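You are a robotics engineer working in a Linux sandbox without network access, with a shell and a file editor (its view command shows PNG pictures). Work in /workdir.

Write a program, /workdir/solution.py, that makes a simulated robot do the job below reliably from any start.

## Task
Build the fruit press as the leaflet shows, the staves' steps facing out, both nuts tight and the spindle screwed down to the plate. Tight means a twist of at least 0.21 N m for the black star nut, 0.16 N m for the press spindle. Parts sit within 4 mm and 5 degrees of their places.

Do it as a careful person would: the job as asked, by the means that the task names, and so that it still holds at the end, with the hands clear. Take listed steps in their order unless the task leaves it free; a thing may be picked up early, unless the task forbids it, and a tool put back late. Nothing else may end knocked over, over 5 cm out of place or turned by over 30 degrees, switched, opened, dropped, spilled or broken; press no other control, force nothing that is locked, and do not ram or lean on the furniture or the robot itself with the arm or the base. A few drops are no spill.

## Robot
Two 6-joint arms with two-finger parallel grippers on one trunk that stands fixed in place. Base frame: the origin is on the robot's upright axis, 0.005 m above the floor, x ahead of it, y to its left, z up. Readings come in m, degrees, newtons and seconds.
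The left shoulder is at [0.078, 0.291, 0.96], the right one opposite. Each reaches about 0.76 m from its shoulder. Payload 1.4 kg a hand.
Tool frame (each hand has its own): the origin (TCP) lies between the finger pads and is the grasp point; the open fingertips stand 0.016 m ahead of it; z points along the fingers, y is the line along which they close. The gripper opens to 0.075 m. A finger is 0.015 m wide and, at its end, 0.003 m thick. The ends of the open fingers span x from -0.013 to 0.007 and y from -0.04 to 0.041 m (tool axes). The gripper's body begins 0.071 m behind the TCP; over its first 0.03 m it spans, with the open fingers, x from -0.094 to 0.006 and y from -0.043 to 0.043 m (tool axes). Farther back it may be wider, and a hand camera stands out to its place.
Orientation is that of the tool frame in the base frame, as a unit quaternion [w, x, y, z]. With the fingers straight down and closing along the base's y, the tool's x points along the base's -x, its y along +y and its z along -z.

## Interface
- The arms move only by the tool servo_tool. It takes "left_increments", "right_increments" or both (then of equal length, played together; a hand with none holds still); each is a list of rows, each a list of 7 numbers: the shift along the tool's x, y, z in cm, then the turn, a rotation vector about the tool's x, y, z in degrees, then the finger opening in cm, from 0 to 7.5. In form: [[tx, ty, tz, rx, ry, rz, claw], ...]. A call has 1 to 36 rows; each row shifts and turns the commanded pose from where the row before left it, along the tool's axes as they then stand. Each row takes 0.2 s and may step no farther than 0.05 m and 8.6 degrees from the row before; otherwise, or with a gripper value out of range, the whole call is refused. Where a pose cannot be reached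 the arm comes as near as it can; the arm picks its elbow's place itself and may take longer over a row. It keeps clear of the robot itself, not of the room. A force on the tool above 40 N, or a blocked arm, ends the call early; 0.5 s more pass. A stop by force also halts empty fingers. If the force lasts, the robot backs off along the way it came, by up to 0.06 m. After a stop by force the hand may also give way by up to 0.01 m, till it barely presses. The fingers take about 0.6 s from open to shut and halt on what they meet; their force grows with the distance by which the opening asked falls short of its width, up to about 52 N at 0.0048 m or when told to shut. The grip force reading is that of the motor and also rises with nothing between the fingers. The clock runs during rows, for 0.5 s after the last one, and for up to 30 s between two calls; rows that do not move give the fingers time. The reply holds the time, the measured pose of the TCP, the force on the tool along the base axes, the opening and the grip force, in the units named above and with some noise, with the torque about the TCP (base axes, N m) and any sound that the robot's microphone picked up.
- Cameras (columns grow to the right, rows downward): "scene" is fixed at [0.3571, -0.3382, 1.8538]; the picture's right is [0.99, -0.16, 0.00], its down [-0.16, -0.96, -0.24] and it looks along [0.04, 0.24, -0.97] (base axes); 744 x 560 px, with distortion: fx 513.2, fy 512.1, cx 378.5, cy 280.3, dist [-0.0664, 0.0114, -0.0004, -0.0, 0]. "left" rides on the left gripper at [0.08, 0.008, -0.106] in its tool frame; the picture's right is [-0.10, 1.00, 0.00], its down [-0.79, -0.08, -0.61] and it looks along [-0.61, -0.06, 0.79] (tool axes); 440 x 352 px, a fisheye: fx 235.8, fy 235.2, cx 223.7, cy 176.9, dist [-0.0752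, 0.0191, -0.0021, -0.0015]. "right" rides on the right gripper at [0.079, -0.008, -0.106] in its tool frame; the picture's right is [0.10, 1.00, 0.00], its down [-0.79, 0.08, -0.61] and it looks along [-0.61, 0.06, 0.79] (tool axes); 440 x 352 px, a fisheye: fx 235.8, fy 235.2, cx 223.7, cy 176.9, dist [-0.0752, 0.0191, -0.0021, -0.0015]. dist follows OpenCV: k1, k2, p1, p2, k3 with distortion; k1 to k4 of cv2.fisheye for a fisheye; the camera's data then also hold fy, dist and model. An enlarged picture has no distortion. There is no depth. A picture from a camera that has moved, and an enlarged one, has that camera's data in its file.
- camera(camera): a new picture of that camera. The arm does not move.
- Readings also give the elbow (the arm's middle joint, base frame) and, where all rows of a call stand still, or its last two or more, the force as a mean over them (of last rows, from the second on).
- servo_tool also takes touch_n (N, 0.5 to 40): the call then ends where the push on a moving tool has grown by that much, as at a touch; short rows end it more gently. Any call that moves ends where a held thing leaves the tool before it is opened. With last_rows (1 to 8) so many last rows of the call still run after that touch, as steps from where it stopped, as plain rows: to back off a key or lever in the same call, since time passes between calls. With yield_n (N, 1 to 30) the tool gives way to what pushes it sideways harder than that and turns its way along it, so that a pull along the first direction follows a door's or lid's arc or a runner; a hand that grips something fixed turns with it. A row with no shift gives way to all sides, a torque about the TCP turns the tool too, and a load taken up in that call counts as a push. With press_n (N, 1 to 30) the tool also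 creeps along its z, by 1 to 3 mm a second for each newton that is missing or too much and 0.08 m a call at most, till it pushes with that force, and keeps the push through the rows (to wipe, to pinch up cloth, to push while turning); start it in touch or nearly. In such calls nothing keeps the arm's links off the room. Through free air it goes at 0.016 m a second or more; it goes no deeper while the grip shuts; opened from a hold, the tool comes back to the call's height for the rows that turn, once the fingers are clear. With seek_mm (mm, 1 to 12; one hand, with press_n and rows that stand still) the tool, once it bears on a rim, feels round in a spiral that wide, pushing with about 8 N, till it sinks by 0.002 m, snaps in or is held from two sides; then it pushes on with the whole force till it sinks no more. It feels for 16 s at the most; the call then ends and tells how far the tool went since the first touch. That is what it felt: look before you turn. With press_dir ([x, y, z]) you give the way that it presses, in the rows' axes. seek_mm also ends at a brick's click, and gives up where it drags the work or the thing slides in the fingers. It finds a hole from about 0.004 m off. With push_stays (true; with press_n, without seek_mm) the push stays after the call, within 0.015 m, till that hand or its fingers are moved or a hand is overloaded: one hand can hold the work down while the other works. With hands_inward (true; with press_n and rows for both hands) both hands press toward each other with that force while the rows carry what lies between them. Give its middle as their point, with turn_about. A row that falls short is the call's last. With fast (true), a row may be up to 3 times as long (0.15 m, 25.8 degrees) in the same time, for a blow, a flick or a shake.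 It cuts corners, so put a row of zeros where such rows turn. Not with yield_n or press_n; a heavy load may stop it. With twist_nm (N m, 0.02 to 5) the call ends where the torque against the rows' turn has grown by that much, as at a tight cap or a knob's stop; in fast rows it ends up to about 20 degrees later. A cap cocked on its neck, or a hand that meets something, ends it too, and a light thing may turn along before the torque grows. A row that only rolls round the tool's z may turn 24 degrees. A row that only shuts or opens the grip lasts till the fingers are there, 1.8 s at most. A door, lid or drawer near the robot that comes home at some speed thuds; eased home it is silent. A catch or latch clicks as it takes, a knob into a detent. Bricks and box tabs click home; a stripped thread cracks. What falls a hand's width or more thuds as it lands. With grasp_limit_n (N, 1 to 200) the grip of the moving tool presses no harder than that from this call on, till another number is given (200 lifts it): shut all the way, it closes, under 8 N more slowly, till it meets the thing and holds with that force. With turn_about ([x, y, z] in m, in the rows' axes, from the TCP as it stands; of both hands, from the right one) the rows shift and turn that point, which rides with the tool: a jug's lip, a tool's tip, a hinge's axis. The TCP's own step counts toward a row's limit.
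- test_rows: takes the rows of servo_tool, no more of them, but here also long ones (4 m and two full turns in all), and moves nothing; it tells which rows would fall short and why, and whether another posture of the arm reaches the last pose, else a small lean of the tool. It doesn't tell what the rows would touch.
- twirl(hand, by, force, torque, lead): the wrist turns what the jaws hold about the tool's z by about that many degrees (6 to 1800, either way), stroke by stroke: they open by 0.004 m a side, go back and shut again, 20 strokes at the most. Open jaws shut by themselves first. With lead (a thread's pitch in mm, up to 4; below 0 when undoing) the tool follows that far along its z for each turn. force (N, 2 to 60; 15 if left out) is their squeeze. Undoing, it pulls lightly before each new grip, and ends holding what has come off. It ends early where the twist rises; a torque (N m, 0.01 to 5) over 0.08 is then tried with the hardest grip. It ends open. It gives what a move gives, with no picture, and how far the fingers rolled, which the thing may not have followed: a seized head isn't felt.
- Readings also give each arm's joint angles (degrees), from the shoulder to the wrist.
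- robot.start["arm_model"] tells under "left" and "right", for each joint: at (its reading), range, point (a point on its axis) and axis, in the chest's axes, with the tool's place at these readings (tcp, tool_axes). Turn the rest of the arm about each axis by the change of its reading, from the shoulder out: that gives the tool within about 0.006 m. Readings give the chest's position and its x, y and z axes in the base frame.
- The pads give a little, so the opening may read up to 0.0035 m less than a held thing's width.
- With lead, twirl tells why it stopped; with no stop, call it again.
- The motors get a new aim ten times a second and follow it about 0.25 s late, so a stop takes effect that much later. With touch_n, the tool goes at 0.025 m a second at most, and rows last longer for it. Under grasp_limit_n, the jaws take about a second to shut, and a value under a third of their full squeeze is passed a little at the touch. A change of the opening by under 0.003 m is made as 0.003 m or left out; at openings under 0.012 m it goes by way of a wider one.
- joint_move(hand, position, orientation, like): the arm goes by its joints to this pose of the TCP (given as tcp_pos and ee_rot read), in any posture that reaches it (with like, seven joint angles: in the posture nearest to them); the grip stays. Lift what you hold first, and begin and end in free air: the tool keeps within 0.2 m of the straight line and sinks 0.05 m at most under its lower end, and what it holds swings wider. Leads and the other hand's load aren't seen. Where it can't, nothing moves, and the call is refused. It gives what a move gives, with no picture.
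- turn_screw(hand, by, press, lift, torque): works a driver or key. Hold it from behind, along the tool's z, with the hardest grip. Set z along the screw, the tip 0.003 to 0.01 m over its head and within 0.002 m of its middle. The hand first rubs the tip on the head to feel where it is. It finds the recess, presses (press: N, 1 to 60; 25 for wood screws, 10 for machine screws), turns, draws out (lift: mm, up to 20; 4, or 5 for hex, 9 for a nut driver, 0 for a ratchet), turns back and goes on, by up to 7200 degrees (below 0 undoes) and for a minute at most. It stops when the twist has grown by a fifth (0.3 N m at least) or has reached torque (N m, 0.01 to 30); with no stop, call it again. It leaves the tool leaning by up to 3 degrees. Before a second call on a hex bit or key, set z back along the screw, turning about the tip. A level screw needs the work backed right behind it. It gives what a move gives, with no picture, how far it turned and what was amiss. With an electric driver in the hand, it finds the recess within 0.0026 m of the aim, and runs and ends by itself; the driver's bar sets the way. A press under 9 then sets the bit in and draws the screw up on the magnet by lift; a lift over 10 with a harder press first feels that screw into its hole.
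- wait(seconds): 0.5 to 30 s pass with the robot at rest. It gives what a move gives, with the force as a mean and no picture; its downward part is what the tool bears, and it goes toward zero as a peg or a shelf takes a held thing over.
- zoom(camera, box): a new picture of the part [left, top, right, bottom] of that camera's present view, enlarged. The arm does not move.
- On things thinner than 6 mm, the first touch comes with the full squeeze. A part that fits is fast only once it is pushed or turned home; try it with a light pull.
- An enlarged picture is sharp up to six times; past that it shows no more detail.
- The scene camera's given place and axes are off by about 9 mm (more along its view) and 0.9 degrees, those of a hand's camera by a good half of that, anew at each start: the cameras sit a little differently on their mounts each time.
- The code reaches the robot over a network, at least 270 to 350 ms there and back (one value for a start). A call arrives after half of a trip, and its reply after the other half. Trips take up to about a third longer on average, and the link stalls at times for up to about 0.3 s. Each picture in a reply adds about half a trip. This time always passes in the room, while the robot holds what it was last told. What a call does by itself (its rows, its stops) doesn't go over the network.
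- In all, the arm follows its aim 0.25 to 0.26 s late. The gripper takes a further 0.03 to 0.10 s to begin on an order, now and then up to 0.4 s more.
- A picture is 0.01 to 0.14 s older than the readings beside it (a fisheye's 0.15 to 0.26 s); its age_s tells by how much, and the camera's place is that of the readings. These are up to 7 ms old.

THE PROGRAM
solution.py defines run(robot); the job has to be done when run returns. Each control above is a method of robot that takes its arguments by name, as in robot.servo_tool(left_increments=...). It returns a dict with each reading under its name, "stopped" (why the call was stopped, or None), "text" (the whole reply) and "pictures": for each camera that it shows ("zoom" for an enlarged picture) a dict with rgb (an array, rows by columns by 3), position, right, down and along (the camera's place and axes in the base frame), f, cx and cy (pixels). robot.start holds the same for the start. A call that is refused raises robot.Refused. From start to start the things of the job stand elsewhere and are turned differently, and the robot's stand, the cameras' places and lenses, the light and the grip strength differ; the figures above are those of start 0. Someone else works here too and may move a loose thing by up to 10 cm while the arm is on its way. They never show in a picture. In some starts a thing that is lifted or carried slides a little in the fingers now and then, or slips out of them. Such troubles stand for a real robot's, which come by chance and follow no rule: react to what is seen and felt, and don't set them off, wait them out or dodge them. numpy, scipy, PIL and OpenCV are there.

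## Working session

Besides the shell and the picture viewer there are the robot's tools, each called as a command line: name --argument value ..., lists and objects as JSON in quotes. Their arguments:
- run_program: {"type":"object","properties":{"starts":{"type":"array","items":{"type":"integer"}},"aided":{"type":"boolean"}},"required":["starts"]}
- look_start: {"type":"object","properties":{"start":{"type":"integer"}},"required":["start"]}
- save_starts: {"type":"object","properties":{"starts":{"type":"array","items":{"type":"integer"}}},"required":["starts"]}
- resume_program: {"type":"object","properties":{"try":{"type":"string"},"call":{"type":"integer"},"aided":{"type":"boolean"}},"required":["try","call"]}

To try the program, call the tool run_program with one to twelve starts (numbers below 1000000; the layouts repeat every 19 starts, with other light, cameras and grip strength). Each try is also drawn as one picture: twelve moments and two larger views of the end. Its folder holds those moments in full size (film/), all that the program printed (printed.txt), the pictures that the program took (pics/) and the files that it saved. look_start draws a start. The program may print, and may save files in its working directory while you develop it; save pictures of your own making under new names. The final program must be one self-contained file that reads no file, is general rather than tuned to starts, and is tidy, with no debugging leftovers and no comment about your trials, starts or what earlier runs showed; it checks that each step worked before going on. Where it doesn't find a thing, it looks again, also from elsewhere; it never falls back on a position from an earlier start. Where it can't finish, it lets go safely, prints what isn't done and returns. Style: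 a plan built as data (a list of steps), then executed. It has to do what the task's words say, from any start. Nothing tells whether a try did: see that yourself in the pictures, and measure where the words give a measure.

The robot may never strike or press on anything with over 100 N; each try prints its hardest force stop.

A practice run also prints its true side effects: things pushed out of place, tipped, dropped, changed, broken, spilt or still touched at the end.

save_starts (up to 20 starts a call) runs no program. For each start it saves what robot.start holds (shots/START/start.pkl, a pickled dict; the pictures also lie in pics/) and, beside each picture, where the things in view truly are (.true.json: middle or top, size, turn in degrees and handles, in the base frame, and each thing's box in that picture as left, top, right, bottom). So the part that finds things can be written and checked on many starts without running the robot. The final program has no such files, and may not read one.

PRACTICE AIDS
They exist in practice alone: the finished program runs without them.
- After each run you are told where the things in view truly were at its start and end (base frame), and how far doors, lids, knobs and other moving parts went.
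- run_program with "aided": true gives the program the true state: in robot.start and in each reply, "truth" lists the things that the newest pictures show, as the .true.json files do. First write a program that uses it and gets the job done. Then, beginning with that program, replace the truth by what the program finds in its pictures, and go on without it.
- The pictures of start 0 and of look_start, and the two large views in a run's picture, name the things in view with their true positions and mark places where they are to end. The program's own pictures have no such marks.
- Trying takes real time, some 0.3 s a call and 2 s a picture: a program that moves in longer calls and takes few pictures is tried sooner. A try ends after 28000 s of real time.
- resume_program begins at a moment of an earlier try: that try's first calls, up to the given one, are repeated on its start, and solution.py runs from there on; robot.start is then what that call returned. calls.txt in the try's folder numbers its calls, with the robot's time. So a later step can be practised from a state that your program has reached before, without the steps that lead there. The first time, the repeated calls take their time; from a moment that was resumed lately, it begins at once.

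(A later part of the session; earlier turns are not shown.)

```bash
cd /workdir; cat src/i_skills.py; cat src/z_main.py
```

```text
# ---------------------------------------------------------------- handling the parts

def holding(arm, T):
    """The tool's pose when what it holds has the pose T."""
    return T @ inv(arm.held.local)


def roomiest_opening(world, arm, thing, T, width):
    """How far to open the fingers round a thing so that they stay clear of both it and its neighbours."""
    others = [other for other in world.things if other not in (thing, world.table)]
    q = arm.solve(np.array([T, shifted(T, 0.02 * Z)]))
    gaps = np.minimum(np.array([12, 9, 7, 5, 3, 1.8]) * MM, (WIDE_OPEN - width) / 2)
    return width + 2 * max(gaps, key=lambda gap: min(gap, clearance(arm, q, others, width + 2 * gap).min() + 0.001) + gap / 5)


def flat_axes(T):
    """Level axes, the second of which is the line along which the fingers close."""
    closing = unit(T[:3, 1] * (1, 1, 0))
    return np.array([np.cross(closing, Z), closing, Z]).T


def grasps_that_fit(arm, kind):
    """The grasps that the fingers' present opening allows."""
    return (kind.widths - 0.0045 < arm.width) & (arm.width < kind.widths + 0.003) & (arm.width > 0.0012) & (kind.costs < PASSING)


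def reach_for(world, arm, thing, number):
    """Bring the open fingers round a thing, for one of its grasps."""
    grasp, width = thing.kind.grasps[number], thing.kind.widths[number]
    if room(thing.skin(), [Shadow(world.other(arm))], enough=0.1) < 0.08:
        world.make_way(world.other(arm))
    arm.grip(roomiest_opening(world, arm, thing, thing.T @ grasp, width))
    world.move(arm, arm.solve(shifted(thing.T @ grasp, 0.04 * Z)))
    if not see(world, [arm.eye, world.eye], thing):
        raise Mistaken(f"the {thing.kind.name} is the other way round")
    axes, gap = flat_axes(thing.T @ grasp), (arm.opening - width) / 2 / MM
    arm.settle(shifted(thing.T @ grasp, 0.03 * Z), tolerance((3, gap / 3, 8), 2, axes))
    arm.glide(shifted(thing.T @ grasp, 0.002 * Z))
    world.look([arm.eye], [thing], 0.004)
    arm.settle(thing.T @ grasp, tolerance((2, 1.3, 1.6), 2, axes))


def see(world, eyes, thing, mm=2, degrees=5):
    """Find a loose thing again near where it is believed to be; gives whether it is the way round that was believed."""
    world.may_have_moved(thing, mm, degrees)
    quality = world.look(eyes, [thing], (4 + 1.5 * mm) * MM, 1 + mm)
    if world.turned_round(eyes, thing):
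        return False
    if quality < SEEN_FIT[0]:
        world.forget(thing)
        raise Trouble(f"the {thing.kind.name} is not where it was expected")
    world.keep_on_table(thing)
    COMPARE(world, [thing])  # DEV
    return True


def take_hold(world, arm, thing, skew=0.7):
    """Shut the fingers on a thing, which then rides with the tool; one that stood askew turns to lie flat on the pads."""
    kind, opening = thing.kind, arm.opening
    arm.grip(0, kind.squeeze)
    offs = inv(arm.tool.T) @ thing.T @ kind.grasps
    misfit = norm(offs[:, :3, 3], axis=1) + 0.015 * norm(offs[:, :3, :3] - np.eye(3), axis=(1, 2)) + ~grasps_that_fit(arm, kind)
    number = misfit.argmin()
    LOG("  gripped", kind.name, number, kind.widths[number] / MM, arm.width / MM, misfit[number])  # DEV
    if misfit[number] > 0.05:
        arm.grip(opening)
        raise Trouble(f"the fingers did not close properly on the {kind.name}")
    off = twist(offs[number]) * (1, 0, 1, 0, 1, 0)
    thing.parent, thing.local, arm.held = arm.tool, pose(off[:3], off[3:]) @ inv(kind.grasps[number]), thing
    world.belief.reset(thing, (1.5, 0.4, 1.5), (skew, 3, skew), arm.tool.T)


def pick_up(world, arm, thing, number):
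    reach_for(world, arm, thing, number)
    take_hold(world, arm, thing, 0.7 + 2 * min(thing.kind.costs[number], 2))
    thing.place = None
    arm.lift()
    inspect(world, arm, [arm.eye, world.eye], [thing], 0.008)
    COMPARE(world, [thing])  # DEV
    LOG("  in hand", twist(thing.local @ thing.kind.grasps[number]) / np.repeat([MM, DEG], 3))  # DEV


def inspect(world, arm, eyes, bodies, reach, slide=1.0, regions=None):
    """See how the held thing sits in the fingers, allowing for ever larger slides."""
    before, best = world.belief.save(), (0, None)
    for slide, reach, tries in ((slide, reach, 2), (5, 0.016, 8), (14, 0.025, 20)):
        world.belief.loosen(arm.held, min(slide, 6) * np.array([1.5, 0.2, 1.5]), slide * np.array([0.5, 3, 0.5]), arm.tool.T)
        best = max(best, (world.look(eyes, bodies, reach, tries, regions), world.belief.save()), key=first)
        world.belief.restore(before)
        if best[0] > FAIR_FIT:
            break
    if best[0] < POOR_FIT:
        raise Trouble(f"the {arm.held.kind.name} does not sit in the fingers")
    world.belief.restore(best[1])


def let_go(world, arm, T, parent):
    """Open the fingers, taking the held thing to be at T from now on."""
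    thing = arm.held
    opening = roomiest_opening(world, arm, thing, arm.tool.T, arm.width + 0.001)
    thing.put(T, parent)
    arm.held = None
    arm.relax()
    arm.grip(opening)
    world.belief.reset(thing, 0.5, 0)


def put_down(world, arm, wish=None, shun=None):
    thing, T = arm.held, place_aside(world, arm, wish, shun)
    world.move(arm, arm.solve(holding(arm, shifted(T, 0.04 * Z))))
    with contextlib.suppress(Trouble):
        inspect(world, arm, [arm.eye, world.eye], [thing], 0.008)
    if not can_hold_at(world, arm, [T]):
        raise Trouble(f"the {thing.kind.name} has slid in the fingers")
    arm.glide(holding(arm, shifted(T, 0.01 * Z)))
    arm.settle(holding(arm, shifted(T, 0.008 * Z)), tolerance(4, (1, 1, 3)), thing.local[:3, 3])
    arm.glide(shifted(arm.tool.T, (T[2, 3] - thing.T[2, 3] - 0.007) * Z), 0.003, learn=False)
    let_go(world, arm, shifted(T, (thing.T - T)[:3, 3] * (1, 1, 0)), world.level)
    arm.lift()
    see(world, [arm.eye, world.eye], thing)


def can_hold_at(world, arm, places):
    """Whether the hand can bring the held part to some poses, as it now sits in the fingers."""
    q = arm.solve(holding(arm, np.array(places)))
    return in_range(q) and clearance(arm, q, world.obstacles(arm), arm.width).min() > -0.004


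def set_down_here(world, arm):
    """Lower the held part onto whatever lies beneath it, and let go."""
    thing, drops = arm.held, np.arange(0, 0.3, 0.002)
    gaps = room(thing.skin() - drops[:, None, None] * Z, world.obstacles(arm))
    arm.glide(shifted(arm.tool.T, -drops[np.argmax(gaps < min(gaps[0], 0) - 0.002)] * Z), 0.004, learn=False)
    let_go(world, arm, thing.T, world.level)


def easiest_grasp(world, thing):
    """The arm and the number of the grasp."""
    costs = pick_costs(world, thing)
    if costs.min() == np.inf:
        raise Trouble(f"no hand can get at the {thing.kind.name}")
    k, number = np.unravel_index(costs.argmin(), costs.shape)
    return world.arms[k], number


def set_aside(world, thing, shun):
    """Move a loose part away from some points."""
    arm, number = easiest_grasp(world, thing)
    thing.vacated.append(thing.T[:3, 3])
    pick_up(world, arm, thing, number)
    put_down(world, arm, shun=shun)


def take(world, kind, goals, moves, bias):
    """Get a part in hand so that it can go to one of the goals, and make the moves there; gives the last carry."""
    def plan_for(parts):
        return plan_carry(world, parts, goals, moves, bias)

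    for _ in range(8):
        if not world.loose(kind):
            raise Hopeless(f"no {kind.name} is to be seen")
        carry = plan_for(world.loose(kind))
        if carry is None:
            free_part(world, min(world.loose(kind), key=lambda thing: world.reach(thing.centre())), plan_for)
            continue
        with contextlib.suppress(Mistaken):
            pick_up(world, carry.arm, carry.thing, carry.grasp)
            if carry.goal is not None and can_hold_at(world, carry.arm, [UPRIGHT, *moves] @ carry.to):
                return carry
            if carry.goal is not None:
                same_lean = np.arange(len(kind.grasps)) % len(LEANS) == carry.grasp % len(LEANS)
                bias = bias + 1.5 * np.concatenate([same_lean * (arm is carry.arm) for arm in world.arms])
            put_down(world, carry.arm, carry.to if carry.goal is None else None)
    raise Trouble(f"the {kind.name} does not come to hand")


def fetch(world, kind, places, shifts, bias=0.0):
    """Bring a part to the first of some shifts from one of its places, held so that it can go to all of them."""
    bias = bias + np.tile(np.where(kind.costs < MAKESHIFT, 0, np.inf), 2)
    carry = take(world, kind, world.base.T @ places, [pose(world.base.T[:3, :3] @ shift) for shift in shifts], bias)
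    carry.thing.place = Frame(places[carry.goal], world.base)
    fitting = Fitting(world, carry.arm, carry.thing)
    fitting.come(fitting.tool_at(shifts[0]))
    if world.turned_round(fitting.eyes, carry.thing):
        raise Mistaken(f"the {kind.name} is held the wrong way round")
    return fitting


class Fitting:
    """A hand at work on a part at its place on the press, watched by all cameras."""

    def __init__(self, world, arm, thing):
        self.world, self.arm, self.thing, self.off = world, arm, thing, thing.off
        self.eyes = [arm.eye, world.eye]

    def come(self, T, postures=()):
        world, arm = self.world, self.arm
        world.move(arm, arm.solve(T))
        self.eyes = world.watch(arm, self.thing.T[:3, 3] - 0.02 * Z, postures)
        world.belief.loosen(world.base, (0.3, 0.3, 0), (0, 0, 0.1))
        self.look(0.008)

    def tool_at(self, shift):
        return holding(self.arm, self.world.base.T @ shifted(self.thing.place.local, shift))

    def look(self, reach, slide=1.0):
        thing, world = self.thing, self.world
        near = np.vstack([thing.kind.skin * (1.1, 1.1, 0.9), thing.kind.skin - 0.025 * Z, 0.045 * np.array([X, Y, -X, -Y])])
        regions = [near[near[:, 0] * side > 0.03] for side in (-1, 1)] if thing.kind is BAR else [near]
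        regions = [apply(thing.T, points) for points in regions]
        bodies = [thing, *(world.fitted(BAR) if thing.kind is SPINDLE else [world.base])]
        if self.arm.held:
            inspect(world, self.arm, self.eyes, bodies, reach, slide, regions)
        elif world.look(self.eyes, bodies, reach, 3, regions) < POOR_FIT:
            raise Trouble(f"the {thing.kind.name} is not where it should be")
        if thing.kind is STAVE and abs(self.off()[2]) < 0.008:  # this deep, its foot can only be in the pocket
            world.belief.observe(world.belief.link(thing, world.base)[:2], -self.off()[:2], 0.0015)
        LOG("  seen", self.off() / np.repeat([MM, DEG], 3), world.belief.doubt(thing, bodies[1]) / MM)  # DEV
        COMPARE(world, [thing])  # DEV

    def line_up(self, height, mm, degrees):
        """Hold the part just over a height, so that a dip of the shoulder alone brings it there in line."""
        arm, place = self.arm, self.thing.place.T
        if not can_hold_at(self.world, arm, [place, shifted(place, (height + 0.008) * Z)]):
            raise Trouble(f"the {self.thing.kind.name} has slid in the fingers")
        if norm(self.off()[:2]) > 0.012 or norm(self.off()[3:]) > 6 * DEG:
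            arm.glide(self.tool_at(max(self.off()[2], height + 0.02) * Z))
        arm.glide(self.tool_at((height + 0.008) * Z))
        for attempt in range(4):
            foot = self.thing.local[:3, 3]
            way, lift = arm.swing(foot)
            weight = tolerance((mm, mm, 2.5), degrees, np.array([X, Y, way]).T)
            over = arm.chain(arm.toward(self.tool_at(height * Z)) + 0.005 * lift)[6] @ inv(arm.chain(arm.q)[6]) @ arm.tool.T
            if attempt and norm(weight @ arm.miss(over, foot)) < 1.5:
                break
            arm.settle(over, weight, foot)
            self.look(0.003, 0.1)

    def dip(self, height):
        """Lower the part to a height with the shoulder alone, which keeps it from wandering."""
        for extra in (0.002, 0.006):
            if self.off()[2] > height + 0.002:
                lift = self.arm.swing(self.thing.local[:3, 3])[1]
                self.arm.follow(self.arm.q - np.linspace(0.002, self.off()[2] - height + extra, 7)[:, None] * lift, learn=False)
                LOG("  dipped", self.off() / np.repeat([MM, DEG], 3))  # DEV

    def work_down(self, height):
        """Lower the part to a height, circling a little where it catches; gives whether it got there."""
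        caught = 0
        while caught < 4:
            before = self.off()[2]
            self.arm.glide(self.tool_at(max(before - 0.02, height - 0.002 - 0.003 * caught) * Z), 0.003, False, 0.0018 * caught)
            LOG("  pushed", caught, self.off() / np.repeat([MM, DEG], 3))  # DEV
            self.look(0.006)
            if self.off()[2] < height + 0.0028:
                return True
            caught = caught + 1 if self.off()[2] > before - 0.005 else 0
        return False

    def lower(self, gates, degrees, end=0.0):
        """Bring the part down through some narrow gates, each a height and the play there (mm)."""
        for _ in range(5):
            for height, mm in gates:
                self.line_up(height * MM, mm, degrees)
                self.dip(max((height - 7) * MM, end))
            if self.work_down(end):
                return
            self.arm.glide(self.tool_at((gates[0][0] + 15) * MM * Z), 0.004, False)
            self.look(0.008)
        raise Trouble(f"the {self.thing.kind.name} does not go into its place")

    def release(self, height=0.0):
        world, thing, off = self.world, self.thing, self.off()
        let_go(world, self.arm, thing.place.T @ yawed(off[5], (*off[:2], height)), world.base)
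        world.belief.reset(thing, 1, (1, 1, 2))

    def leave(self):
        """Set the part right within its play and let go of it; take it again if it doesn't stay so."""
        arm, thing = self.arm, self.thing
        for again in (True, True, False):
            for _ in range(3):
                if norm(self.off()[:2]) > 0.0016 or not thing.sits_well(3.5, 2.5):
                    arm.settle(self.tool_at(0.0012 * Z), tolerance((0.8, 0.8, 1.2), 1.2), thing.local[:3, 3], 5)
                    self.look(0.003, 0.3)
            self.release()
            self.look(0.005)
            if thing.sits_well(2.8, 3.5) or not again:
                break
            take_hold(self.world, arm, thing)
            self.look(0.005)
        arm.lift()
        if not thing.sits_well():
            raise Trouble(f"the {thing.kind.name} does not sit well")


def free_places_of(world, step):
    taken = [thing.place.local[:3, 3] for thing in world.fitted(step.kind)]
    return np.array([T for T in step.places if all(norm(place - T[:3, 3]) > 0.03 for place in taken)])


def push_back(world, thing):
    """Set a part right without lifting it."""
    arm, number = easiest_grasp(world, thing)
    reach_for(world, arm, thing, number)
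    take_hold(world, arm, thing)
    fitting = Fitting(world, arm, thing)
    fitting.look(0.005)
    fitting.leave()


def insert(world, step, bias=0.0):
    """Lower a part into its place; one that has shifted under later parts is only pushed back."""
    shifted_ones = [thing for thing in world.loose(step.kind) if thing.place and thing.sits_well(15, 20)]
    if shifted_ones and any(world.fitted(later) for later in list(world.steps)[list(world.steps).index(step.kind) + 1:]):
        return push_back(world, shifted_ones[0])
    fitting = fetch(world, step.kind, free_places_of(world, step), [(step.gates[0][0] + 25) * MM * Z], bias)
    fitting.lower(step.gates, step.degrees)
    return fitting.leave()


def insert_stave(world, step):
    pull = plan_base_shift(world, free_places_of(world, step))
    if pull:
        pull_base(world, *pull)
    costs = filling_costs(world, STAVE, world.base.T @ free_places_of(world, step), LIFT)
    insert(world, step, costs[:, None] - costs.min())


def slide_in(world, step):
    """Set the part down before its place and push it in."""
    before = -0.024 * Y
    fitting = fetch(world, step.kind, step.places, [before + 0.04 * Z, before])
    arm = fitting.arm
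    arm.glide(fitting.tool_at(before + 0.006 * Z))
    arm.settle(fitting.tool_at(before + 0.003 * Z), tolerance(2, 2), fitting.thing.local[:3, 3])
    for push in (0.002, 0.004, 0.006, 0.008):
        arm.glide(fitting.tool_at(push * (Y - Z)), 0.003, learn=False)
        fitting.look(0.005)
        if norm(fitting.off()[:3]) < 0.0028:
            break
    fitting.leave()


# ---------------------------------------------------------------- the job

Step = namedtuple("Step", "what skill kind count places gates degrees thread pitch torque", defaults=(None, 1, None, (), 1.5, 0, 0, 0))


def turned(count, *place, phase=0):
    """Poses at a place on the press (mm), evenly turned."""
    return yawed((phase + np.arange(count) * 360 / count) * DEG, np.array(place) * MM)


POCKETS = turned(8, 0, 0, 0) @ pose(np.array([0, 58.5, 60]) * MM)
POST_ENDS = np.vstack([turned(24, x, 0, 194) for x in (-102, 102)])
PLAN = [
    Step("the cup under the spout", slide_in, CUP, 1, turned(24, 0, -115, 14.2)),
    *[Step(f"stave {k} in its pocket, step outward", insert_stave, STAVE, k, POCKETS, [(16, 0.7)]) for k in range(1, 9)],
    Step("the black hoop round the staves' feet", insert, BLACK_HOOP, 1, turned(2, 0, 0, 76, phase=90), [(79, 2), (57, 0.9)]),
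    Step("the steel hoop on the staves' steps", insert, STEEL_HOOP, 1, turned(2, 0, 0, 133, phase=90), [(22, 1.3)]),
    Step("the plate in the basket", insert, PLATE, 1, turned(24, 0, 0, 76), [(79, 1.3)]),
    Step("the crossbar on the posts", insert, BAR, 1, turned(2, 0, 0, 178), [(27, 0.7)], (1, 1, 0.4)),
    Step("the first nut on its thread", start_thread, NUT, 1, POST_ENDS, [(11, 0.7)], thread=7.6, pitch=1.25),
    Step("the first nut tight", tighten, NUT, 1, pitch=1.25, torque=0.21),
    Step("the second nut on its thread", start_thread, NUT, 2, POST_ENDS, [(11, 0.7)], thread=7.6, pitch=1.25),
    Step("the second nut tight", tighten, NUT, 2, pitch=1.25, torque=0.21),
    Step("the spindle in its thread", start_thread, SPINDLE, 1, turned(24, 0, 0, 173), [(27, 0.9)], thread=16.8, pitch=4),
    Step("the spindle tight on the plate", tighten, SPINDLE, 1, pitch=4, torque=0.16),
]


def undone(world):
    return [step for step in PLAN if sum(thing.tight or not step.torque for thing in world.fitted(step.kind)) < step.count]


def free_hands(world):
    """Put down what the hands still hold, or leave it where it is half in its place, and get the fingers clear."""
    for arm in world.arms:
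        if thing := arm.held:
            arm.grip(0, thing.kind.squeeze)
            if not grasps_that_fit(arm, thing.kind).any() and arm.width < 0.0025:
                world.forget(thing)
                thing.put(thing.T, world.level)
                arm.held = None
            elif thing.place and thing.sits_well(thread=world.steps[thing.kind].thread):
                let_go(world, arm, thing.T, world.base)
            else:
                with contextlib.suppress(Trouble):
                    inspect(world, arm, [arm.eye, world.eye], [thing], 0.008)
                try:
                    put_down(world, arm, shun=world.last_seen or None)
                except Blocked:
                    set_down_here(world, arm)
        if clearance(arm, arm.q, world.things) < 0.012:
            arm.grip(max(arm.opening, arm.width + 0.006 * (arm.width > arm.opening + 0.002)))
            arm.travel([displaced(arm, arm.q, height * Z) for height in (0.015, 0.04)])


def audit(world):
    """Look closely at all that is fitted."""
    for kind in world.steps:
        for thing in world.fitted(kind) if kind is NUT else ():
            world.check([thing])
        if kind not in (NUT, STAVE):
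            world.check(world.fitted(kind))
    world.park()
    world.review()
    world.park()


def run(robot):
    world, setbacks, shaken = World(robot, PLAN), Counter(), False
    while True:
        what = "".join(step.what for step in undone(world)[:1]) or "the last check"
        try:
            if not world.surveyed:
                world.survey()
            if shaken:
                free_hands(world)
                for thing in world.things:
                    world.classify(thing)
                world.park()
            world.review()
            CHECKPOINT(world, f"step{len(PLAN) - len(undone(world))}")  # DEV
            shaken = False
            if steps := undone(world):
                steps[0].skill(world, steps[0])
                continue
            audit(world)
            if not undone(world):
                return print("The press is built.")
            raise Trouble("not everything sits well")
        except (Trouble, robot.Refused) as trouble:
            print(f"Setback with {what}: {trouble}")
            LOG("TROUBLE", what, trouble, TRACE())  # DEV
            shaken = True
            setbacks[what] += 5 if isinstance(trouble, Hopeless) else 1
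            if setbacks[what] >= 15:
                break
    for tidy_up in (free_hands, World.park):
        with contextlib.suppress(Trouble, robot.Refused):
            tidy_up(world)
    print("Not done:", "; ".join(step.what for step in undone(world)) or what)
```

```bash
cd /workdir; cat src/e_arm.py; cat src/b_models.py
```

```text
# ---------------------------------------------------------------- an arm with soft, sticky joints

STIFFNESS = np.array([80, 80, 80, 10, 10, 10])
TRAIL = np.array([0.3, 0.3, 0.3, 0.75, 0.75, 0.75])
FRICTION = np.array([0.55, 1.5, 0.95, 1.25, 1.3, 0.85]) * DEG
JERK = np.array([0.12, 0.3, 0.35, 0.14, 0.12, 0.12]) * DEG
SAG = np.array([0, 0.035, 0.035, 0.22, 0.2, 0]) * DEG
JOINT_SETS = np.array(list(itertools.product((0, 1), repeat=6))[1:])
WIDE_OPEN = 0.075


class Trouble(Exception):
    """A step did not work out."""


class Stopped(Trouble):
    """The robot ended a move early."""


class Mistaken(Trouble):
    """A part is another way round than was planned for."""


class Hopeless(Trouble):
    """There is no way to do a step as things now lie."""


class Blocked(Trouble):
    """There is no free way to a posture."""


def finger_mesh(side):
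    return Mesh([loft([[(x0, side * a, z), (x1, side * a, z), (x1, side * b, z), (x0, side * b, z)]
                       for z, x0, x1, a, b in FINGER], BLACK)])


def arm_balls():
    """Balls that cover an arm with some room to spare: link, finger side, x, y, z and radius."""
    balls = []
    for z in (14.8, 10, 4, -3, -11, -20, -31, -43, -55):
        x0, x1, inner, outer = (np.interp(-z, -FINGER[:, 0], FINGER[:, k]) for k in range(1, 5))
        r = (outer - inner) / 2
        for x, side in grid(np.linspace(x0 + r, x1 - r, int((x1 - x0) / (5 + 1.5 * r)) + 1), (-1, 1)):
            balls.append((6, side, x, side * (inner + r), z, r + max(-z, 0) / 20))
    balls += [(6, 0, x, y, -78, 21) for x, y in grid((-80, -56, -32, -9), (-30, -10, 10, 30))]
    balls += [(6, 0, -44, 0, z, 39) for z in (-110, -145, -180)]
    balls += [(6, 0, x, 0, -115, 16) for x in (10, 35, 60)] + [(6, 0, 88, y, -115, 26) for y in (-7, 7)]
    balls += [(3, 0, 0, 0, 0, 52), (3, 0, -55, 0, 74, 50), (3, 0, -45, 0, 30, 45)]
    balls += [(2, 0, -60, 0, z, 55) for z in range(50, 251, 50)] + [(2, 0, -15, 0, 0, 70)]
    balls += [(1, 0, 0, 0, z, 45) for z in (170, 220)]
    balls = np.array(balls)
    return balls[:, 0].astype(int), balls[:, 1], balls[:, 2:5] * MM, balls[:, 5] * MM


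BALL_LINK, BALL_SIDE, BALL_PLACE, BALL_RADIUS = arm_balls()
FINGER_MESHES = [finger_mesh(side) for side in (-1, 1)]
GRIPPER_MESH = Mesh([box(-95, 8, -50, 50, -92, -59, UNKNOWN), column([(33, -200), (33, -92)], UNKNOWN, 10, (-44, 0)),
                     box(-15, 105, -20, 20, -132, -109, UNKNOWN)])
LINK_MESHES = [Mesh([solid]) for solid in (
    column([(52, -65), (52, 45)], UNKNOWN, 10), box(-38, 38, -48, 48, -35, 300, UNKNOWN),
    box(-100, -15, -42, 42, -30, 280, UNKNOWN), box(-90, 38, -40, 40, -38, 108, UNKNOWN))] + [None, None]


class Arm:
    """Where an arm truly is, as far as the cameras have shown, and how to bring it somewhere in spite of friction."""

    def __init__(self, robot, hand, belief):
        self.robot, self.hand, self.belief = robot, hand, belief
        self.root = link = Frame(pose(SHOULDER[hand], -0.8 * DEG * Y))
        belief.loosen(link, (9, 9, 4), (0.3, 0.4, 0.3))
        self.links = []
        for axis, doubt, mesh in zip(JOINT_AXES, (0.7, 0.4, 0.4, 2.5, 1.8, 2.2), LINK_MESHES):
            link = Frame(pose(), Frame(pose(), link), mesh)
            belief.loosen(link, 0, doubt * np.eye(3)[axis])
            self.links.append(link)
        self.flange = Frame(pose(TCP), link)
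        self.tool = Frame(pose(), self.flange, GRIPPER_MESH)
        self.fingers = [Frame(pose(), self.tool, mesh) for mesh in FINGER_MESHES]
        self.bodies = [*self.links[:4], self.tool, *self.fingers]
        mount = inv(read_pose(robot.start, hand)) @ camera_pose(robot.start["pictures"][hand])
        self.eye = Eye(robot, hand, Frame(mount, self.tool))
        belief.loosen(self.flange, 1, 0.3).loosen(self.eye.frame, 5, 0.5)
        self.q = self.aim = read_joints(robot.start, hand)
        self.opening = self.width = min(robot.start[hand + "_width"], WIDE_OPEN)
        self.lag, self.kick = np.array([FRICTION, FRICTION]), np.zeros((2, 6))
        self.held = None
        self.note(robot.start)

    def give(self):
        torque = STIFFNESS * (self.aim - self.q) - weight_torque(self.q)
        return -0.17 * DEG * np.tanh(torque / 0.3) - SAG * torque

    def note(self, reading):
        q = read_joints(reading, self.hand)
        keep = np.exp(-norm(q - self.q) / (40 * DEG) - 0.02)
        self.q, self.width, self.torque = q, reading[self.hand + "_width"], np.array(reading[self.hand + "_torque"])
        for link, axis, place, angle in zip(self.links, JOINT_AXES, JOINT_PLACES, q + self.give()):
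            link.parent.local = poses(place, axis_turn(axis, angle))
        for finger, side in zip(self.fingers, (-1, 1)):
            finger.local = pose(side * self.width / 2 * Y)
        play, fresh = keep * twist(self.tool.local), np.sqrt(1 - keep ** 2)
        self.tool.local = pose(play[:3], play[3:])
        self.belief.loosen(self.tool, 0.7 * fresh, 0.15 * fresh, keep=keep)

    def offsets(self):
        return self.give() + [rotvec(link.local[:3, :3])[axis] for link, axis in zip(self.links, JOINT_AXES)]

    def solve(self, T):
        """The joint readings at which the tool truly has these poses."""
        return inverse(inv(self.root.T) @ T @ (inv(self.flange.local) @ pose(TCP))) - self.offsets()

    def toward(self, T):
        """As solve, but exact for poses near the present one."""
        return self.q + self.solve(T) - self.solve(self.tool.T)

    def chain(self, q):
        chain = self.root.T @ links(q + self.offsets())
        chain[6] = chain[5] @ self.flange.local
        return chain

    def balls(self, chain, opening):
        T = np.moveaxis(chain[BALL_LINK], 0, -3)
        places = BALL_PLACE + np.multiply.outer(opening, BALL_SIDE[:, None] * Y / 2)
        return np.einsum("...ij,...j->...i", T[..., :3, :3], places) + T[..., :3, 3]

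    def strain(self, force, point, q):
        """How far the motors' aims must lead for the tool to exert a force at one of its points."""
        chain = self.chain(q)
        return force @ jacobian(chain, apply(chain[6], point))[:3] / STIFFNESS

    def burden(self, q):
        if self.held is None:
            return np.zeros(6)
        return self.strain(9.81 * self.held.kind.mass * Z, apply(self.held.local, self.held.mesh.centre), q)

    def send(self, aims, **options):
        path = [self.aim]
        for aim in np.clip(aims, *JOINT_RANGE):
            step = twist(inv(forward(path[-1])) @ forward(aim))
            path += list(np.linspace(path[-1], aim, int(max(norm(step[:3]) / 0.046, norm(step[3:]) / (8 * DEG))) + 2)[1:])
        for k in range(0, len(path) - 1, 36):
            way = forward(np.array(path[k:k + 37]))
            rows = [[*(twist(step) / np.repeat([0.01, DEG], 3)).tolist(), self.opening * 100] for step in inv(way[:-1]) @ way[1:]]
            reading = self.robot.servo_tool(**{self.hand + "_increments": rows}, **options)
            self.aim = path[k + len(rows)]
            self.note(reading)
            short = np.abs(self.aim - self.q).max() > 12 * DEG
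            if reading["stopped"] or short or "out of reach" in reading["text"]:
                self.regain()
                if reading["stopped"] or short or k + 37 < len(path):
                    raise Stopped(reading["stopped"] or f"the {self.hand} arm fell short of its way")

    def regain(self):
        """Set the motors' aim to where the arm stands: it drifts over many rows, and is unknown after a stop."""
        self.aim = self.q + self.burden(self.q)
        T = READING_ROOT[self.hand] @ forward(self.aim)
        with contextlib.suppress(self.robot.Refused):
            self.note(self.robot.joint_move(
                hand=self.hand, position=T[:3, 3].tolist(), orientation=np.roll(Rotation.from_matrix(T[:3, :3]).as_quat(), 1).tolist(),
                like=np.insert((self.aim * MIRROR[self.hand] + READING_ZERO) / DEG, 2, 0).tolist()))

    def follow(self, path, learn=True, extra=0.0, **options):
        """Go along joint angles, one set a row, leading each joint by its friction; then ease off."""
        path = np.vstack([self.q, path])
        speed = np.diff(path, axis=0)
        way = np.clip(speed / (0.04 * DEG), -1, 1)
        burden = np.linspace(self.burden(path[0]), self.burden(path[-1]), len(speed))
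        aims = path[1:] + way * np.where(way > 0, *self.lag) + burden + extra
        self.send([*(aims + TRAIL * speed), aims[-1], aims[-1], path[-1] + burden[-1]], **options)
        if learn:
            steady = (np.abs(way[-3:].mean(0)) > 0.99) & (np.abs(speed[-3:].sum(0)) > 0.3 * DEG)
            short = np.clip((path[-1] - self.q) * way[-1] * steady, -DEG, DEG)
            self.lag[(way[-1] < 0).astype(int), range(6)] += 0.45 * short
            self.lag = np.clip(self.lag, 0.3 * FRICTION, 2 * FRICTION)

    def travel(self, waypoints):
        path = [self.q]
        for goal in waypoints:
            start = path[-1]
            way = forward(np.linspace(start, goal, 5))
            steps = np.array([twist(inv(A) @ B) for A, B in zip(way, way[1:])])
            count = int(max(norm(steps[:, :3], axis=1).sum() / 0.03, norm(steps[:, 3:], axis=1).sum() / (5.2 * DEG))) + 3
            t = np.linspace(0, 1, count)[1:, None]
            path += list(start + (goal - start) * t * t * (3 - 2 * t))
        self.follow(path[1:])
        self.regain()

    def glide(self, T, step=0.006, learn=True, circle=0.0):
        """Move the tool along a straight line, or in level circles round that line."""
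        start = self.tool.T
        move = twist(inv(start) @ T)
        t = np.linspace(0, 1, int(max(norm(move[:3]) / step, norm(move[3:]) / (2 * DEG), 28 * (circle > 0))) + 2)[1:]
        way = np.array([start @ pose(k * move[:3], k * move[3:]) for k in (np.minimum(3 * t, 1) if circle else t)])
        aside = axis_turn(2, 5 * np.pi * t)[:, 0] * circle * np.minimum(1.6 * np.sin(np.pi * t), 1)[:, None]
        self.follow(self.toward(shifted(way, aside)), learn)

    def lift(self, height=0.04):
        """Go straight up; at the end of the arm's reach, as straight as it can."""
        goal = shifted(self.tool.T, height * Z)
        if in_range(self.toward(goal)):
            return self.glide(goal)
        return self.follow([displaced(self, self.q, part * height * Z) for part in np.linspace(0.15, 1.2, 8)])

    def nudge(self, change):
        """Turn joints by small angles; the smallest are made by a short pulse, which jerks less than a steady pull."""
        start, way, size = self.q, np.sign(change), np.abs(change)
        slot, small = ((way < 0).astype(int), range(6)), size < 0.5 * DEG
        rest = start + change + self.burden(start)
        pull = rest + way * self.lag[slot] * ~small
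        pulse = pull + way * (1.45 * self.lag[slot] + self.kick[slot] + size) * small
        self.send([pull] * (0 if small.all() else 3) + [pulse, rest])
        short = np.clip(size - (self.q - start) * way, -0.7 * DEG, 0.7 * DEG)
        LOG("    nudge", change / DEG, (self.q - start) / DEG)  # DEV
        stuck = short > 0.7 * size
        self.kick[slot] = np.clip(self.kick[slot] + (short + 0.08 * DEG * stuck) * small, -0.6 * FRICTION, 0.9 * DEG)
        self.lag[slot] = np.clip(self.lag[slot] + 0.45 * short * ~small, 0.3 * FRICTION, 2 * FRICTION)

    def swing(self, point):
        """How a point of the tool moves for each metre that the shoulder alone lifts it."""
        way = jacobian(self.chain(self.q), apply(self.tool.T, point))[:3, 1]
        return way / way[2], np.eye(6)[1] / way[2]

    def miss(self, T, point):
        now = self.tool.T
        return np.r_[apply(T, point) - apply(now, point), rotvec(T[:3, :3] @ now[:3, :3].T)]

    def settle(self, T, weight, point=(0, 0, 0), tries=8):
        """Bring the tool to a pose, judged at one of its points, with the joints that move most finely."""
        for left in range(tries, -1, -1):
            miss = weight @ self.miss(T, point)
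            LOG("   settle", self.miss(T, point) / np.repeat([MM, DEG], 3), norm(miss))  # DEV
            if norm(miss) < 1 + 0.06 * (tries - left) or not left:
                return norm(miss)
            J = weight @ jacobian(self.chain(self.q), apply(self.tool.T, point))
            used = J * JOINT_SETS[:, None]
            changes = np.linalg.solve(used.transpose(0, 2, 1) @ used + np.eye(6) / (12 * DEG) ** 2, (miss @ used)[..., None])[..., 0]
            rest = norm(changes @ J.T - miss, axis=1)
            roughness = JOINT_SETS @ (norm(J, axis=0) * JERK) ** 2
            self.nudge(changes[np.argmin(roughness + rest ** 2 + 1e3 * np.maximum(rest - 0.75, 0))])

    def grip(self, opening, squeeze=200):
        self.opening = float(np.clip(opening, 0, WIDE_OPEN))
        self.send([self.aim] * 2, grasp_limit_n=squeeze)

    def relax(self):
        self.send([self.q + self.burden(self.q)])


class Shadow:
    """The room that an arm takes now and in some postures to come, as an obstacle."""

    def __init__(self, arm, margin=0.035, postures=()):
        balls = arm.balls(arm.chain(np.array([arm.q, *postures])), arm.width)
        self.centres, self.radii = balls.reshape(-1, 3), np.tile(BALL_RADIUS, len(balls)) + margin
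        if arm.held:
            self.centres = np.vstack([self.centres, arm.held.skin()])
            self.radii = np.r_[self.radii, np.full(len(arm.held.kind.skin), margin)]

    def distance(self, points, within):
        reach = within[:, None] + self.radii.max()
        near = np.all((points > self.centres.min(0) - reach) & (points < self.centres.max(0) + reach), 1)
        distance = within.copy()
        distance[near] = (cdist(points[near], self.centres) - self.radii).min(1)
        return distance


def tolerance(mm, degrees, axes=np.eye(3)):
    """Weights under which a shift of `mm` along one of the axes (columns), or a turn of `degrees`, counts as one."""
    weight = np.diag(1 / np.r_[np.ones(3) * mm * MM, np.ones(3) * degrees * DEG])
    weight[:3, :3] = weight[:3, :3] @ inv(axes)
    return weight


# ---------------------------------------------------------------- the things (sizes in mm)

# Sections of a finger in the tool's frame: z, x from, x to, inner face, outer face.
FINGER = np.array([(16, -5.2, 5.0, 0, 2.0), (13.5, -9.3, 7.3, 0, 2.2), (2, -18.4, 6.9, 0, 4.3), (-12, -31.1, 6.9, 0.7, 6.7),
                   (-24, -41.7, 7.2, 1.3, 11.3), (-36, -52.8, 7.2, 2.0, 16.3), (-48, -72.3, 6.8, 2.9, 21.9),
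                   (-60, -89.5, 5.1, 3.5, 24.6)])
PAD = np.array([(x, 0, z) for z in range(-8, 17) for x in range(-20, 8)
                if np.interp(-z, -FINGER[:, 0], FINGER[:, 1]) <= x <= np.interp(-z, -FINGER[:, 0], FINGER[:, 2])]) * MM
LEANS = np.arange(-24, 85, 6) * DEG
UPRIGHT, CENTRE = pose(), [(0, 0)]
ROUND, FLATS = range(0, 360, 15), np.arange(22.5, 360, 45)
MAKESHIFT = 2.5  # the cost from which a grasp serves to move a part about, but not to fit it
PASSING = 3.2  # the cost from which a grasp turns into another one as the fingers shut


def tipped(degrees, x, z, spin=0.0):
    """A resting pose, tipped over about the y axis."""
    return pose(np.array([x, 0, z]) * MM, degrees * DEG * Y) @ yawed(spin * DEG)


def grips(places, headings, low, depth, width, cost=0.0, rest=UPRIGHT, short=0):
    """Grasps from above of a part in one of its resting poses, the fingertips `low` over its foot."""
    found = []
    for place, heading, lean in itertools.product(places, headings, LEANS):
        R = tool_axes(0, lean)
        pad = PAD @ R.T
        patch = pad[pad[:, 2] < pad[:, 2].min() + depth * MM]
        tool = pose([-patch[:, 0].mean() - short * MM, 0, low * MM - pad[:, 2].min()], R)
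        found.append((inv(rest) @ yawed(heading * DEG, np.r_[place, 0] * MM) @ tool, width * MM, cost))
    return found


def turning_grips(headings, leans, height, width):
    """Grasps at unusual leans, by which a part that has tipped over can be turned back."""
    return [(poses(height * MM * Z, tool_axes(heading * DEG, lean * DEG)) @ pose(-13 * MM * Z), width * MM, MAKESHIFT)
            for heading in headings for lean in leans]


class Kind:
    """A sort of thing: how it looks, the room it takes, how it can lie and how it can be held.

    Half a turn about one of the axes `flips` leaves it looking much the same.
    """

    def __init__(self, name, solids, bulk, turns=1, mass=0.0, grasps=(), rests=(UPRIGHT,), squeeze=200, flips=()):
        self.name, self.mesh, self.bulk, self.turns = name, Mesh(solids), bulk, turns
        self.mass, self.rests, self.squeeze = mass, rests, squeeze
        self.flips = [turn_about(self.mesh.centre, np.pi * axis) for axis in flips]
        points, faces = self.mesh.scatter(3000)
        self.skin = points[spread_out(points, int(np.clip(self.mesh.radius * 1100, 30, 120)))]
        normals, materials = self.mesh.normals[faces], self.mesh.material[faces]
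        exposed = self.distance(points + np.array([9, 16, 28, 45])[:, None, None] * MM * (normals + Z / 2)).min(0) > -MM
        vague = np.isin(materials, (UNKNOWN, STEEL) if RED in materials else UNKNOWN)
        shown = np.flatnonzero(exposed & (normals[:, 2] > -0.4) & ~vague)[:len(self.skin) + 20]
        self.samples = (points - 1.5 * MM * normals)[shown], normals[shown], materials[shown]
        self.grasps, self.widths, self.costs = (np.array([g[k] for g in grasps]) for k in range(3))

    def distance(self, points):
        coordinates = np.moveaxis(points, -1, 0).copy()
        return np.min([piece(*coordinates) for piece in self.bulk], 0)

    def yaws(self, rest, step):
        """A resting pose, turned about the upright in all ways that look different."""
        return yawed(np.arange(0, 359 * DEG / (self.turns if abs(rest[2, 2]) > 0.999 else 1), step)) @ rest


def base_solids():
    solids = [box(-125, 125, -149.8, 90.2, 0, 12.2, WOOD), column([(28, 12.2), (26.5, 54)], RED, 24),
              column([(81.8, 54), (81.8, 60)], RED, 48), tube(77.6, 81.85, 54, 70.8, RED, arc=(-83.6, 263.6)),
              ring([(65.3, 60), (70.8, 60), (70.8, 75.9), (66.3, 75.9), (65.3, 74.4)], RED),
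              column([(55.8, 60), (55.8, 74.2)], RED, 8, phase=0.5),
              column([(55.8, 74.2), (55.8, 75.2), (54.7, 76.2)], STEEL, 8, phase=0.5),
              box(-11.8, 11.8, -98.3, -77.6, 54, 60, RED), box(-29.5, 29.5, -86.3, -80.3, 12.2, 20, BLACK)]
    for s in (-1, 1):
        solids += [column([(7, 12.2), (7, 178)], STEEL, 20, (102 * s, 0)),
                   column([(3.9, 178), (3.9, 203.5), (2.7, 205)], STEEL, 16, (102 * s, 0)),
                   box(9.1 * s, 11.8 * s, -98.3, -77.6, 54, 70.8, RED),
                   box(29.5 * s, 35.6 * s, -126.3, -80.3, 12.2, 20, BLACK)]
    for k in range(8):
        A, B = axis_turn(2, np.array([k, k + 1]) * np.pi / 4)
        solids.append(loft([[A @ (51.1, w, z), A @ (64, w, z), B @ (64, -w, z), B @ (51.1, -w, z)]
                            for w, z in ((18.4, 60), (18.4, 74.4), (19.4, 75.9))], RED))
    return solids


def stave_section(z, half, inner, outer):
    x = np.linspace(half, -half, 7)
    return np.c_[np.r_[-half, half, x], np.r_[inner, inner, np.sqrt((58.5 + outer) ** 2 - x * x) - 58.5], np.full(9, z)]


def stave_kind():
    sections = [(0, 18, -6.5, 6.5), (72.8, 18, -6.5, 6.5), (73, 18, -6.5, 2), (91.8, 18, -6.5, 2), (95, 16.5, -5, 0.5)]
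    flat = [pose(np.array([0, 47.5 * s, 6.5]) * MM, 90 * DEG * s * X) for s in (1, -1)]
    on_edge = [tipped(90 * s, -47.5 * s, 18) for s in (1, -1)]
    grasps = grips([(0, -2.25)], (0, 180), 77, 15, 8.5) + grips([(0, -3.4)], (90, -90), 78, 14, 36, 0.2, short=4)
    for skew, width, cost in ((20, 21, MAKESHIFT), (35, 28, 4), (47, 32, 4), (58, 35, 5), (78, 36.5, 0.9)):
        grasps += grips([(0, -3)], (skew, -skew, 180 + skew, 180 - skew), 77, 15, width, cost)
    grasps += grips([(0, -2.25)], [turn + skew for turn in (0, 180) for skew in range(-30, 31, 10)], 77, 15, 18, 4, short=14)
    for s, lying, edgewise in zip((1, -1), flat, on_edge):
        grasps += grips([(0, -16 * s)], (90, -90), 2.5, 9, 36, 1.5, lying)
        grasps += grips([(0, -36 * s), (0, 10 * s), (0, 34 * s)], (90, -90), 2.5, 9, 36, MAKESHIFT, lying)
        for skew in (-40, -20, 20, 40):
            grasps += grips([(0, -20 * s), (0, 20 * s)], (skew + 90, skew - 90), 2.5, 9, 36 + abs(skew) / 1.7, 3 + abs(skew) / 20, lying)
        grasps += grips([(37 * s, -2.25)], (0, 180), 8, 20, 8.5, 1.5, edgewise)
    return Kind("stave", [loft([stave_section(*s) for s in sections], WOOD)],
                [slab(-18, 18, -6.5, 5.5, 0, 73), slab(-18, 18, -6.5, 1.2, 73, 94)], 1, 0.03, grasps,
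                [UPRIGHT, *flat, *on_edge], flips=(X, Y, Z))


def hoop_kind(name, inner, outer, lug, material):
    grasps = []
    for s in (-1, 1):
        grasps += grips([(s * (outer + 14), 0)], [90 + 90 * s], 3, 13, 2 * lug)
    for angle in (a for a in range(0, 360, 15) if 25 < a % 180 < 155):
        place = (inner + outer) / 2 * axis_turn(2, angle * DEG)[:2, 0]
        grasps += grips([place], (angle + 90, angle - 90), 3, 13, outer - inner, 0.5)
    lugs = [box(s * (outer - 0.3), s * (outer + 21.4), -lug, lug, 0, 16, material) for s in (-1, 1)]
    bulk = [drum(inner, outer, 0, 16), slab(outer, outer + 21.5, -lug, lug, 0, 16),
            slab(-outer - 21.5, -outer, -lug, lug, 0, 16)]
    return Kind(name, [tube(inner, outer, 0, 16, material, 64), *lugs], bulk, 2, 0.08, grasps)


def spindle_kind():
    lying, level = tipped(75.2, -45, 4.2, 22.5), tipped(90, -66, 19.1, 22.5)
    grasps = grips(CENTRE, FLATS, 56, 16, 41) + grips([(18.8, 0)], (0, 180), 11, 18, 41, 0.3, lying)
    grasps += turning_grips(FLATS, (-140, -125, 125, 140), 14, 11.2)
    for skew in (-1, 0, 1):
        cost, width = MAKESHIFT + abs(skew), 12 + 9 * abs(skew)
        grasps += grips(CENTRE, 15 * skew + np.array([90, -90]), 27, 11, width, cost, level, short=3)
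        grasps += grips([(-27, 0)], 23 * skew + np.array([0, 180]), 3.5, 12, width, cost, lying)
    return Kind("spindle", [column([(3.9, 0), (5.6, 5), (5.6, 60)], STEEL, 20), column([(20.7, 60), (20.7, 72)], BLACK, 8)],
                [drum(0, 6, 0, 60), drum(0, 20.5, 60, 72)], 8, 0.06, grasps, [lying, tipped(180, 0, 72)])


BASE = Kind("base", base_solids(),
            [slab(-125, 125, -150, 90, 0, 12), drum(0, 82, 54, 71), drum(0, 71, 54, 76), drum(0, 28, 12, 54),
             slab(-12, 12, -99, -77, 54, 71), slab(-36, -29.5, -126, -80, 12, 20), slab(29.5, 36, -126, -80, 12, 20),
             *[drum(0, r, 12, top, x) for x in (-102, 102) for r, top in ((7, 178), (4, 206))]],
            grasps=grips([(0, -90)], (90, -90), 58, 12, 23.6))
CUP = Kind("cup", [tube(25.5, 28, 0, 34, WHITE), column([(25.5, 0), (25.5, 2)], WHITE, 48)], [drum(0, 28, 0, 34)],
           24, 0.03, grips(CENTRE, ROUND, 14, 20, 56) + turning_grips(ROUND, [-42], 17, 56),
           [UPRIGHT, tipped(90, -17, 28)], 15, [Y])
STAVE = stave_kind()
BLACK_HOOP = hoop_kind("black hoop", 66.5, 69.5, 4.6, BLACK)
STEEL_HOOP = hoop_kind("steel hoop", 62.3, 64.9, 4.3, STEEL)
HOOPS = (BLACK_HOOP, STEEL_HOOP)
PLATE = Kind("plate", [column([(47.5, 0), (49.5, 2), (49.5, 14)], WOOD, 48), column([(13, 14), (13, 96)], WOOD)],
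             [drum(0, 49.5, 0, 14), drum(0, 13, 14, 96)], 24, 0.1,
             grips(CENTRE, ROUND, 78, 18, 26) + grips(CENTRE, ROUND, 84, 12, 26, MAKESHIFT))
BAR = Kind("crossbar", [box(-117.8, 117.8, -15, 15, 0, 16, RED), tube(7.6, 13, 16, 22, BRASS, 24),
                        *[column([(4.3, 15), (4.3, 16.1)], UNKNOWN, 20, (x, 0)) for x in (-102, 102)]],
           [slab(-118, 118, -15, 15, 0, 15), drum(0, 13, 15, 22)], 2, 0.25,
           [grasp for x in (0, -40, 40, -60, 60, -80, 80, -105, 105) for grasp in grips([(x, 0)], (0, 180), 3, 13, 30, (x / 60) ** 2)]
           + grips(CENTRE, [a for a in ROUND if 40 < a % 180 < 140], 17, 5, 26, 2.4))
NUT = Kind("nut", [column([(9, 0), (9, 4.5)], BLACK, 24), column([(15, 4.5), (15, 16)], BLACK, 8),
                   column([(4.35, 15), (4.35, 16.1)], GREY, 16)], [drum(0, 15, 0, 16)],
           8, 0.015, grips(CENTRE, FLATS, 5, 11, 27.7) + turning_grips(FLATS, [-45], 11, 27.7),
           [UPRIGHT, tipped(90, -8, 13.9, 22.5)], flips=[Y])
SPINDLE = spindle_kind()
HOLDER = Kind("spindle holder", [box(-29.5, 29.5, -29.5, 29.5, 0, 35, GREY), column([(6.5, 34), (6.5, 35.1)], BLACK, 16)],
              [slab(-30, 30, -30, 30, 0, 35)], 4)
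RACK_SLOTS = grid(np.array([-1.5, -0.5, 0.5, 1.5]) * 51.3, [-23.5, 23.5])
RACK = Kind("rack", [box(-106.5, 106.5, -45, 45, 0, 25, GREY),
                     *[box(x - 18.6, x + 18.6, y - 7.3, y + 7.3, 24, 25.1, BLACK) for x, y in RACK_SLOTS]],
            [slab(-107, 107, -47, 47, 0, 26)], 2)
SEATS = {(STAVE, RACK): [pose(np.r_[slot, 8] * MM) for slot in RACK_SLOTS], (SPINDLE, HOLDER): [pose(8 * MM * Z)]}
LEAFLET = Kind("leaflet", [loft([[(x, 0, 2), (x, 150, 260), (x, 153, 258), (x, 3, 0)] for x in (-208, 208)], WHITE)],
               [slab(-220, 220, -10, 15, 0, 310, -30), slab(-220, 220, 70, 190, 0, 130)])
BENCH = Kind("table", [box(-360, 360, -650, 650, -30, 0, TABLE)], [slab(-365, 900, -1500, 1500, -300, 0)], 2)
TRUNK = Kind("trunk", [box(-70, 170, -425, 425, 835, 893, UNKNOWN), column([(30, 893), (30, 1650)], UNKNOWN, 8, (-30, 0))],
             [slab(-70, 175, -430, 430, 825, 900), drum(0, 45, 0, 1700, -30), drum(0, 100, 0, 850),
              drum(0, 55, 890, 1010, 60, -300), drum(0, 55, 890, 1010, 60, 300)])
```

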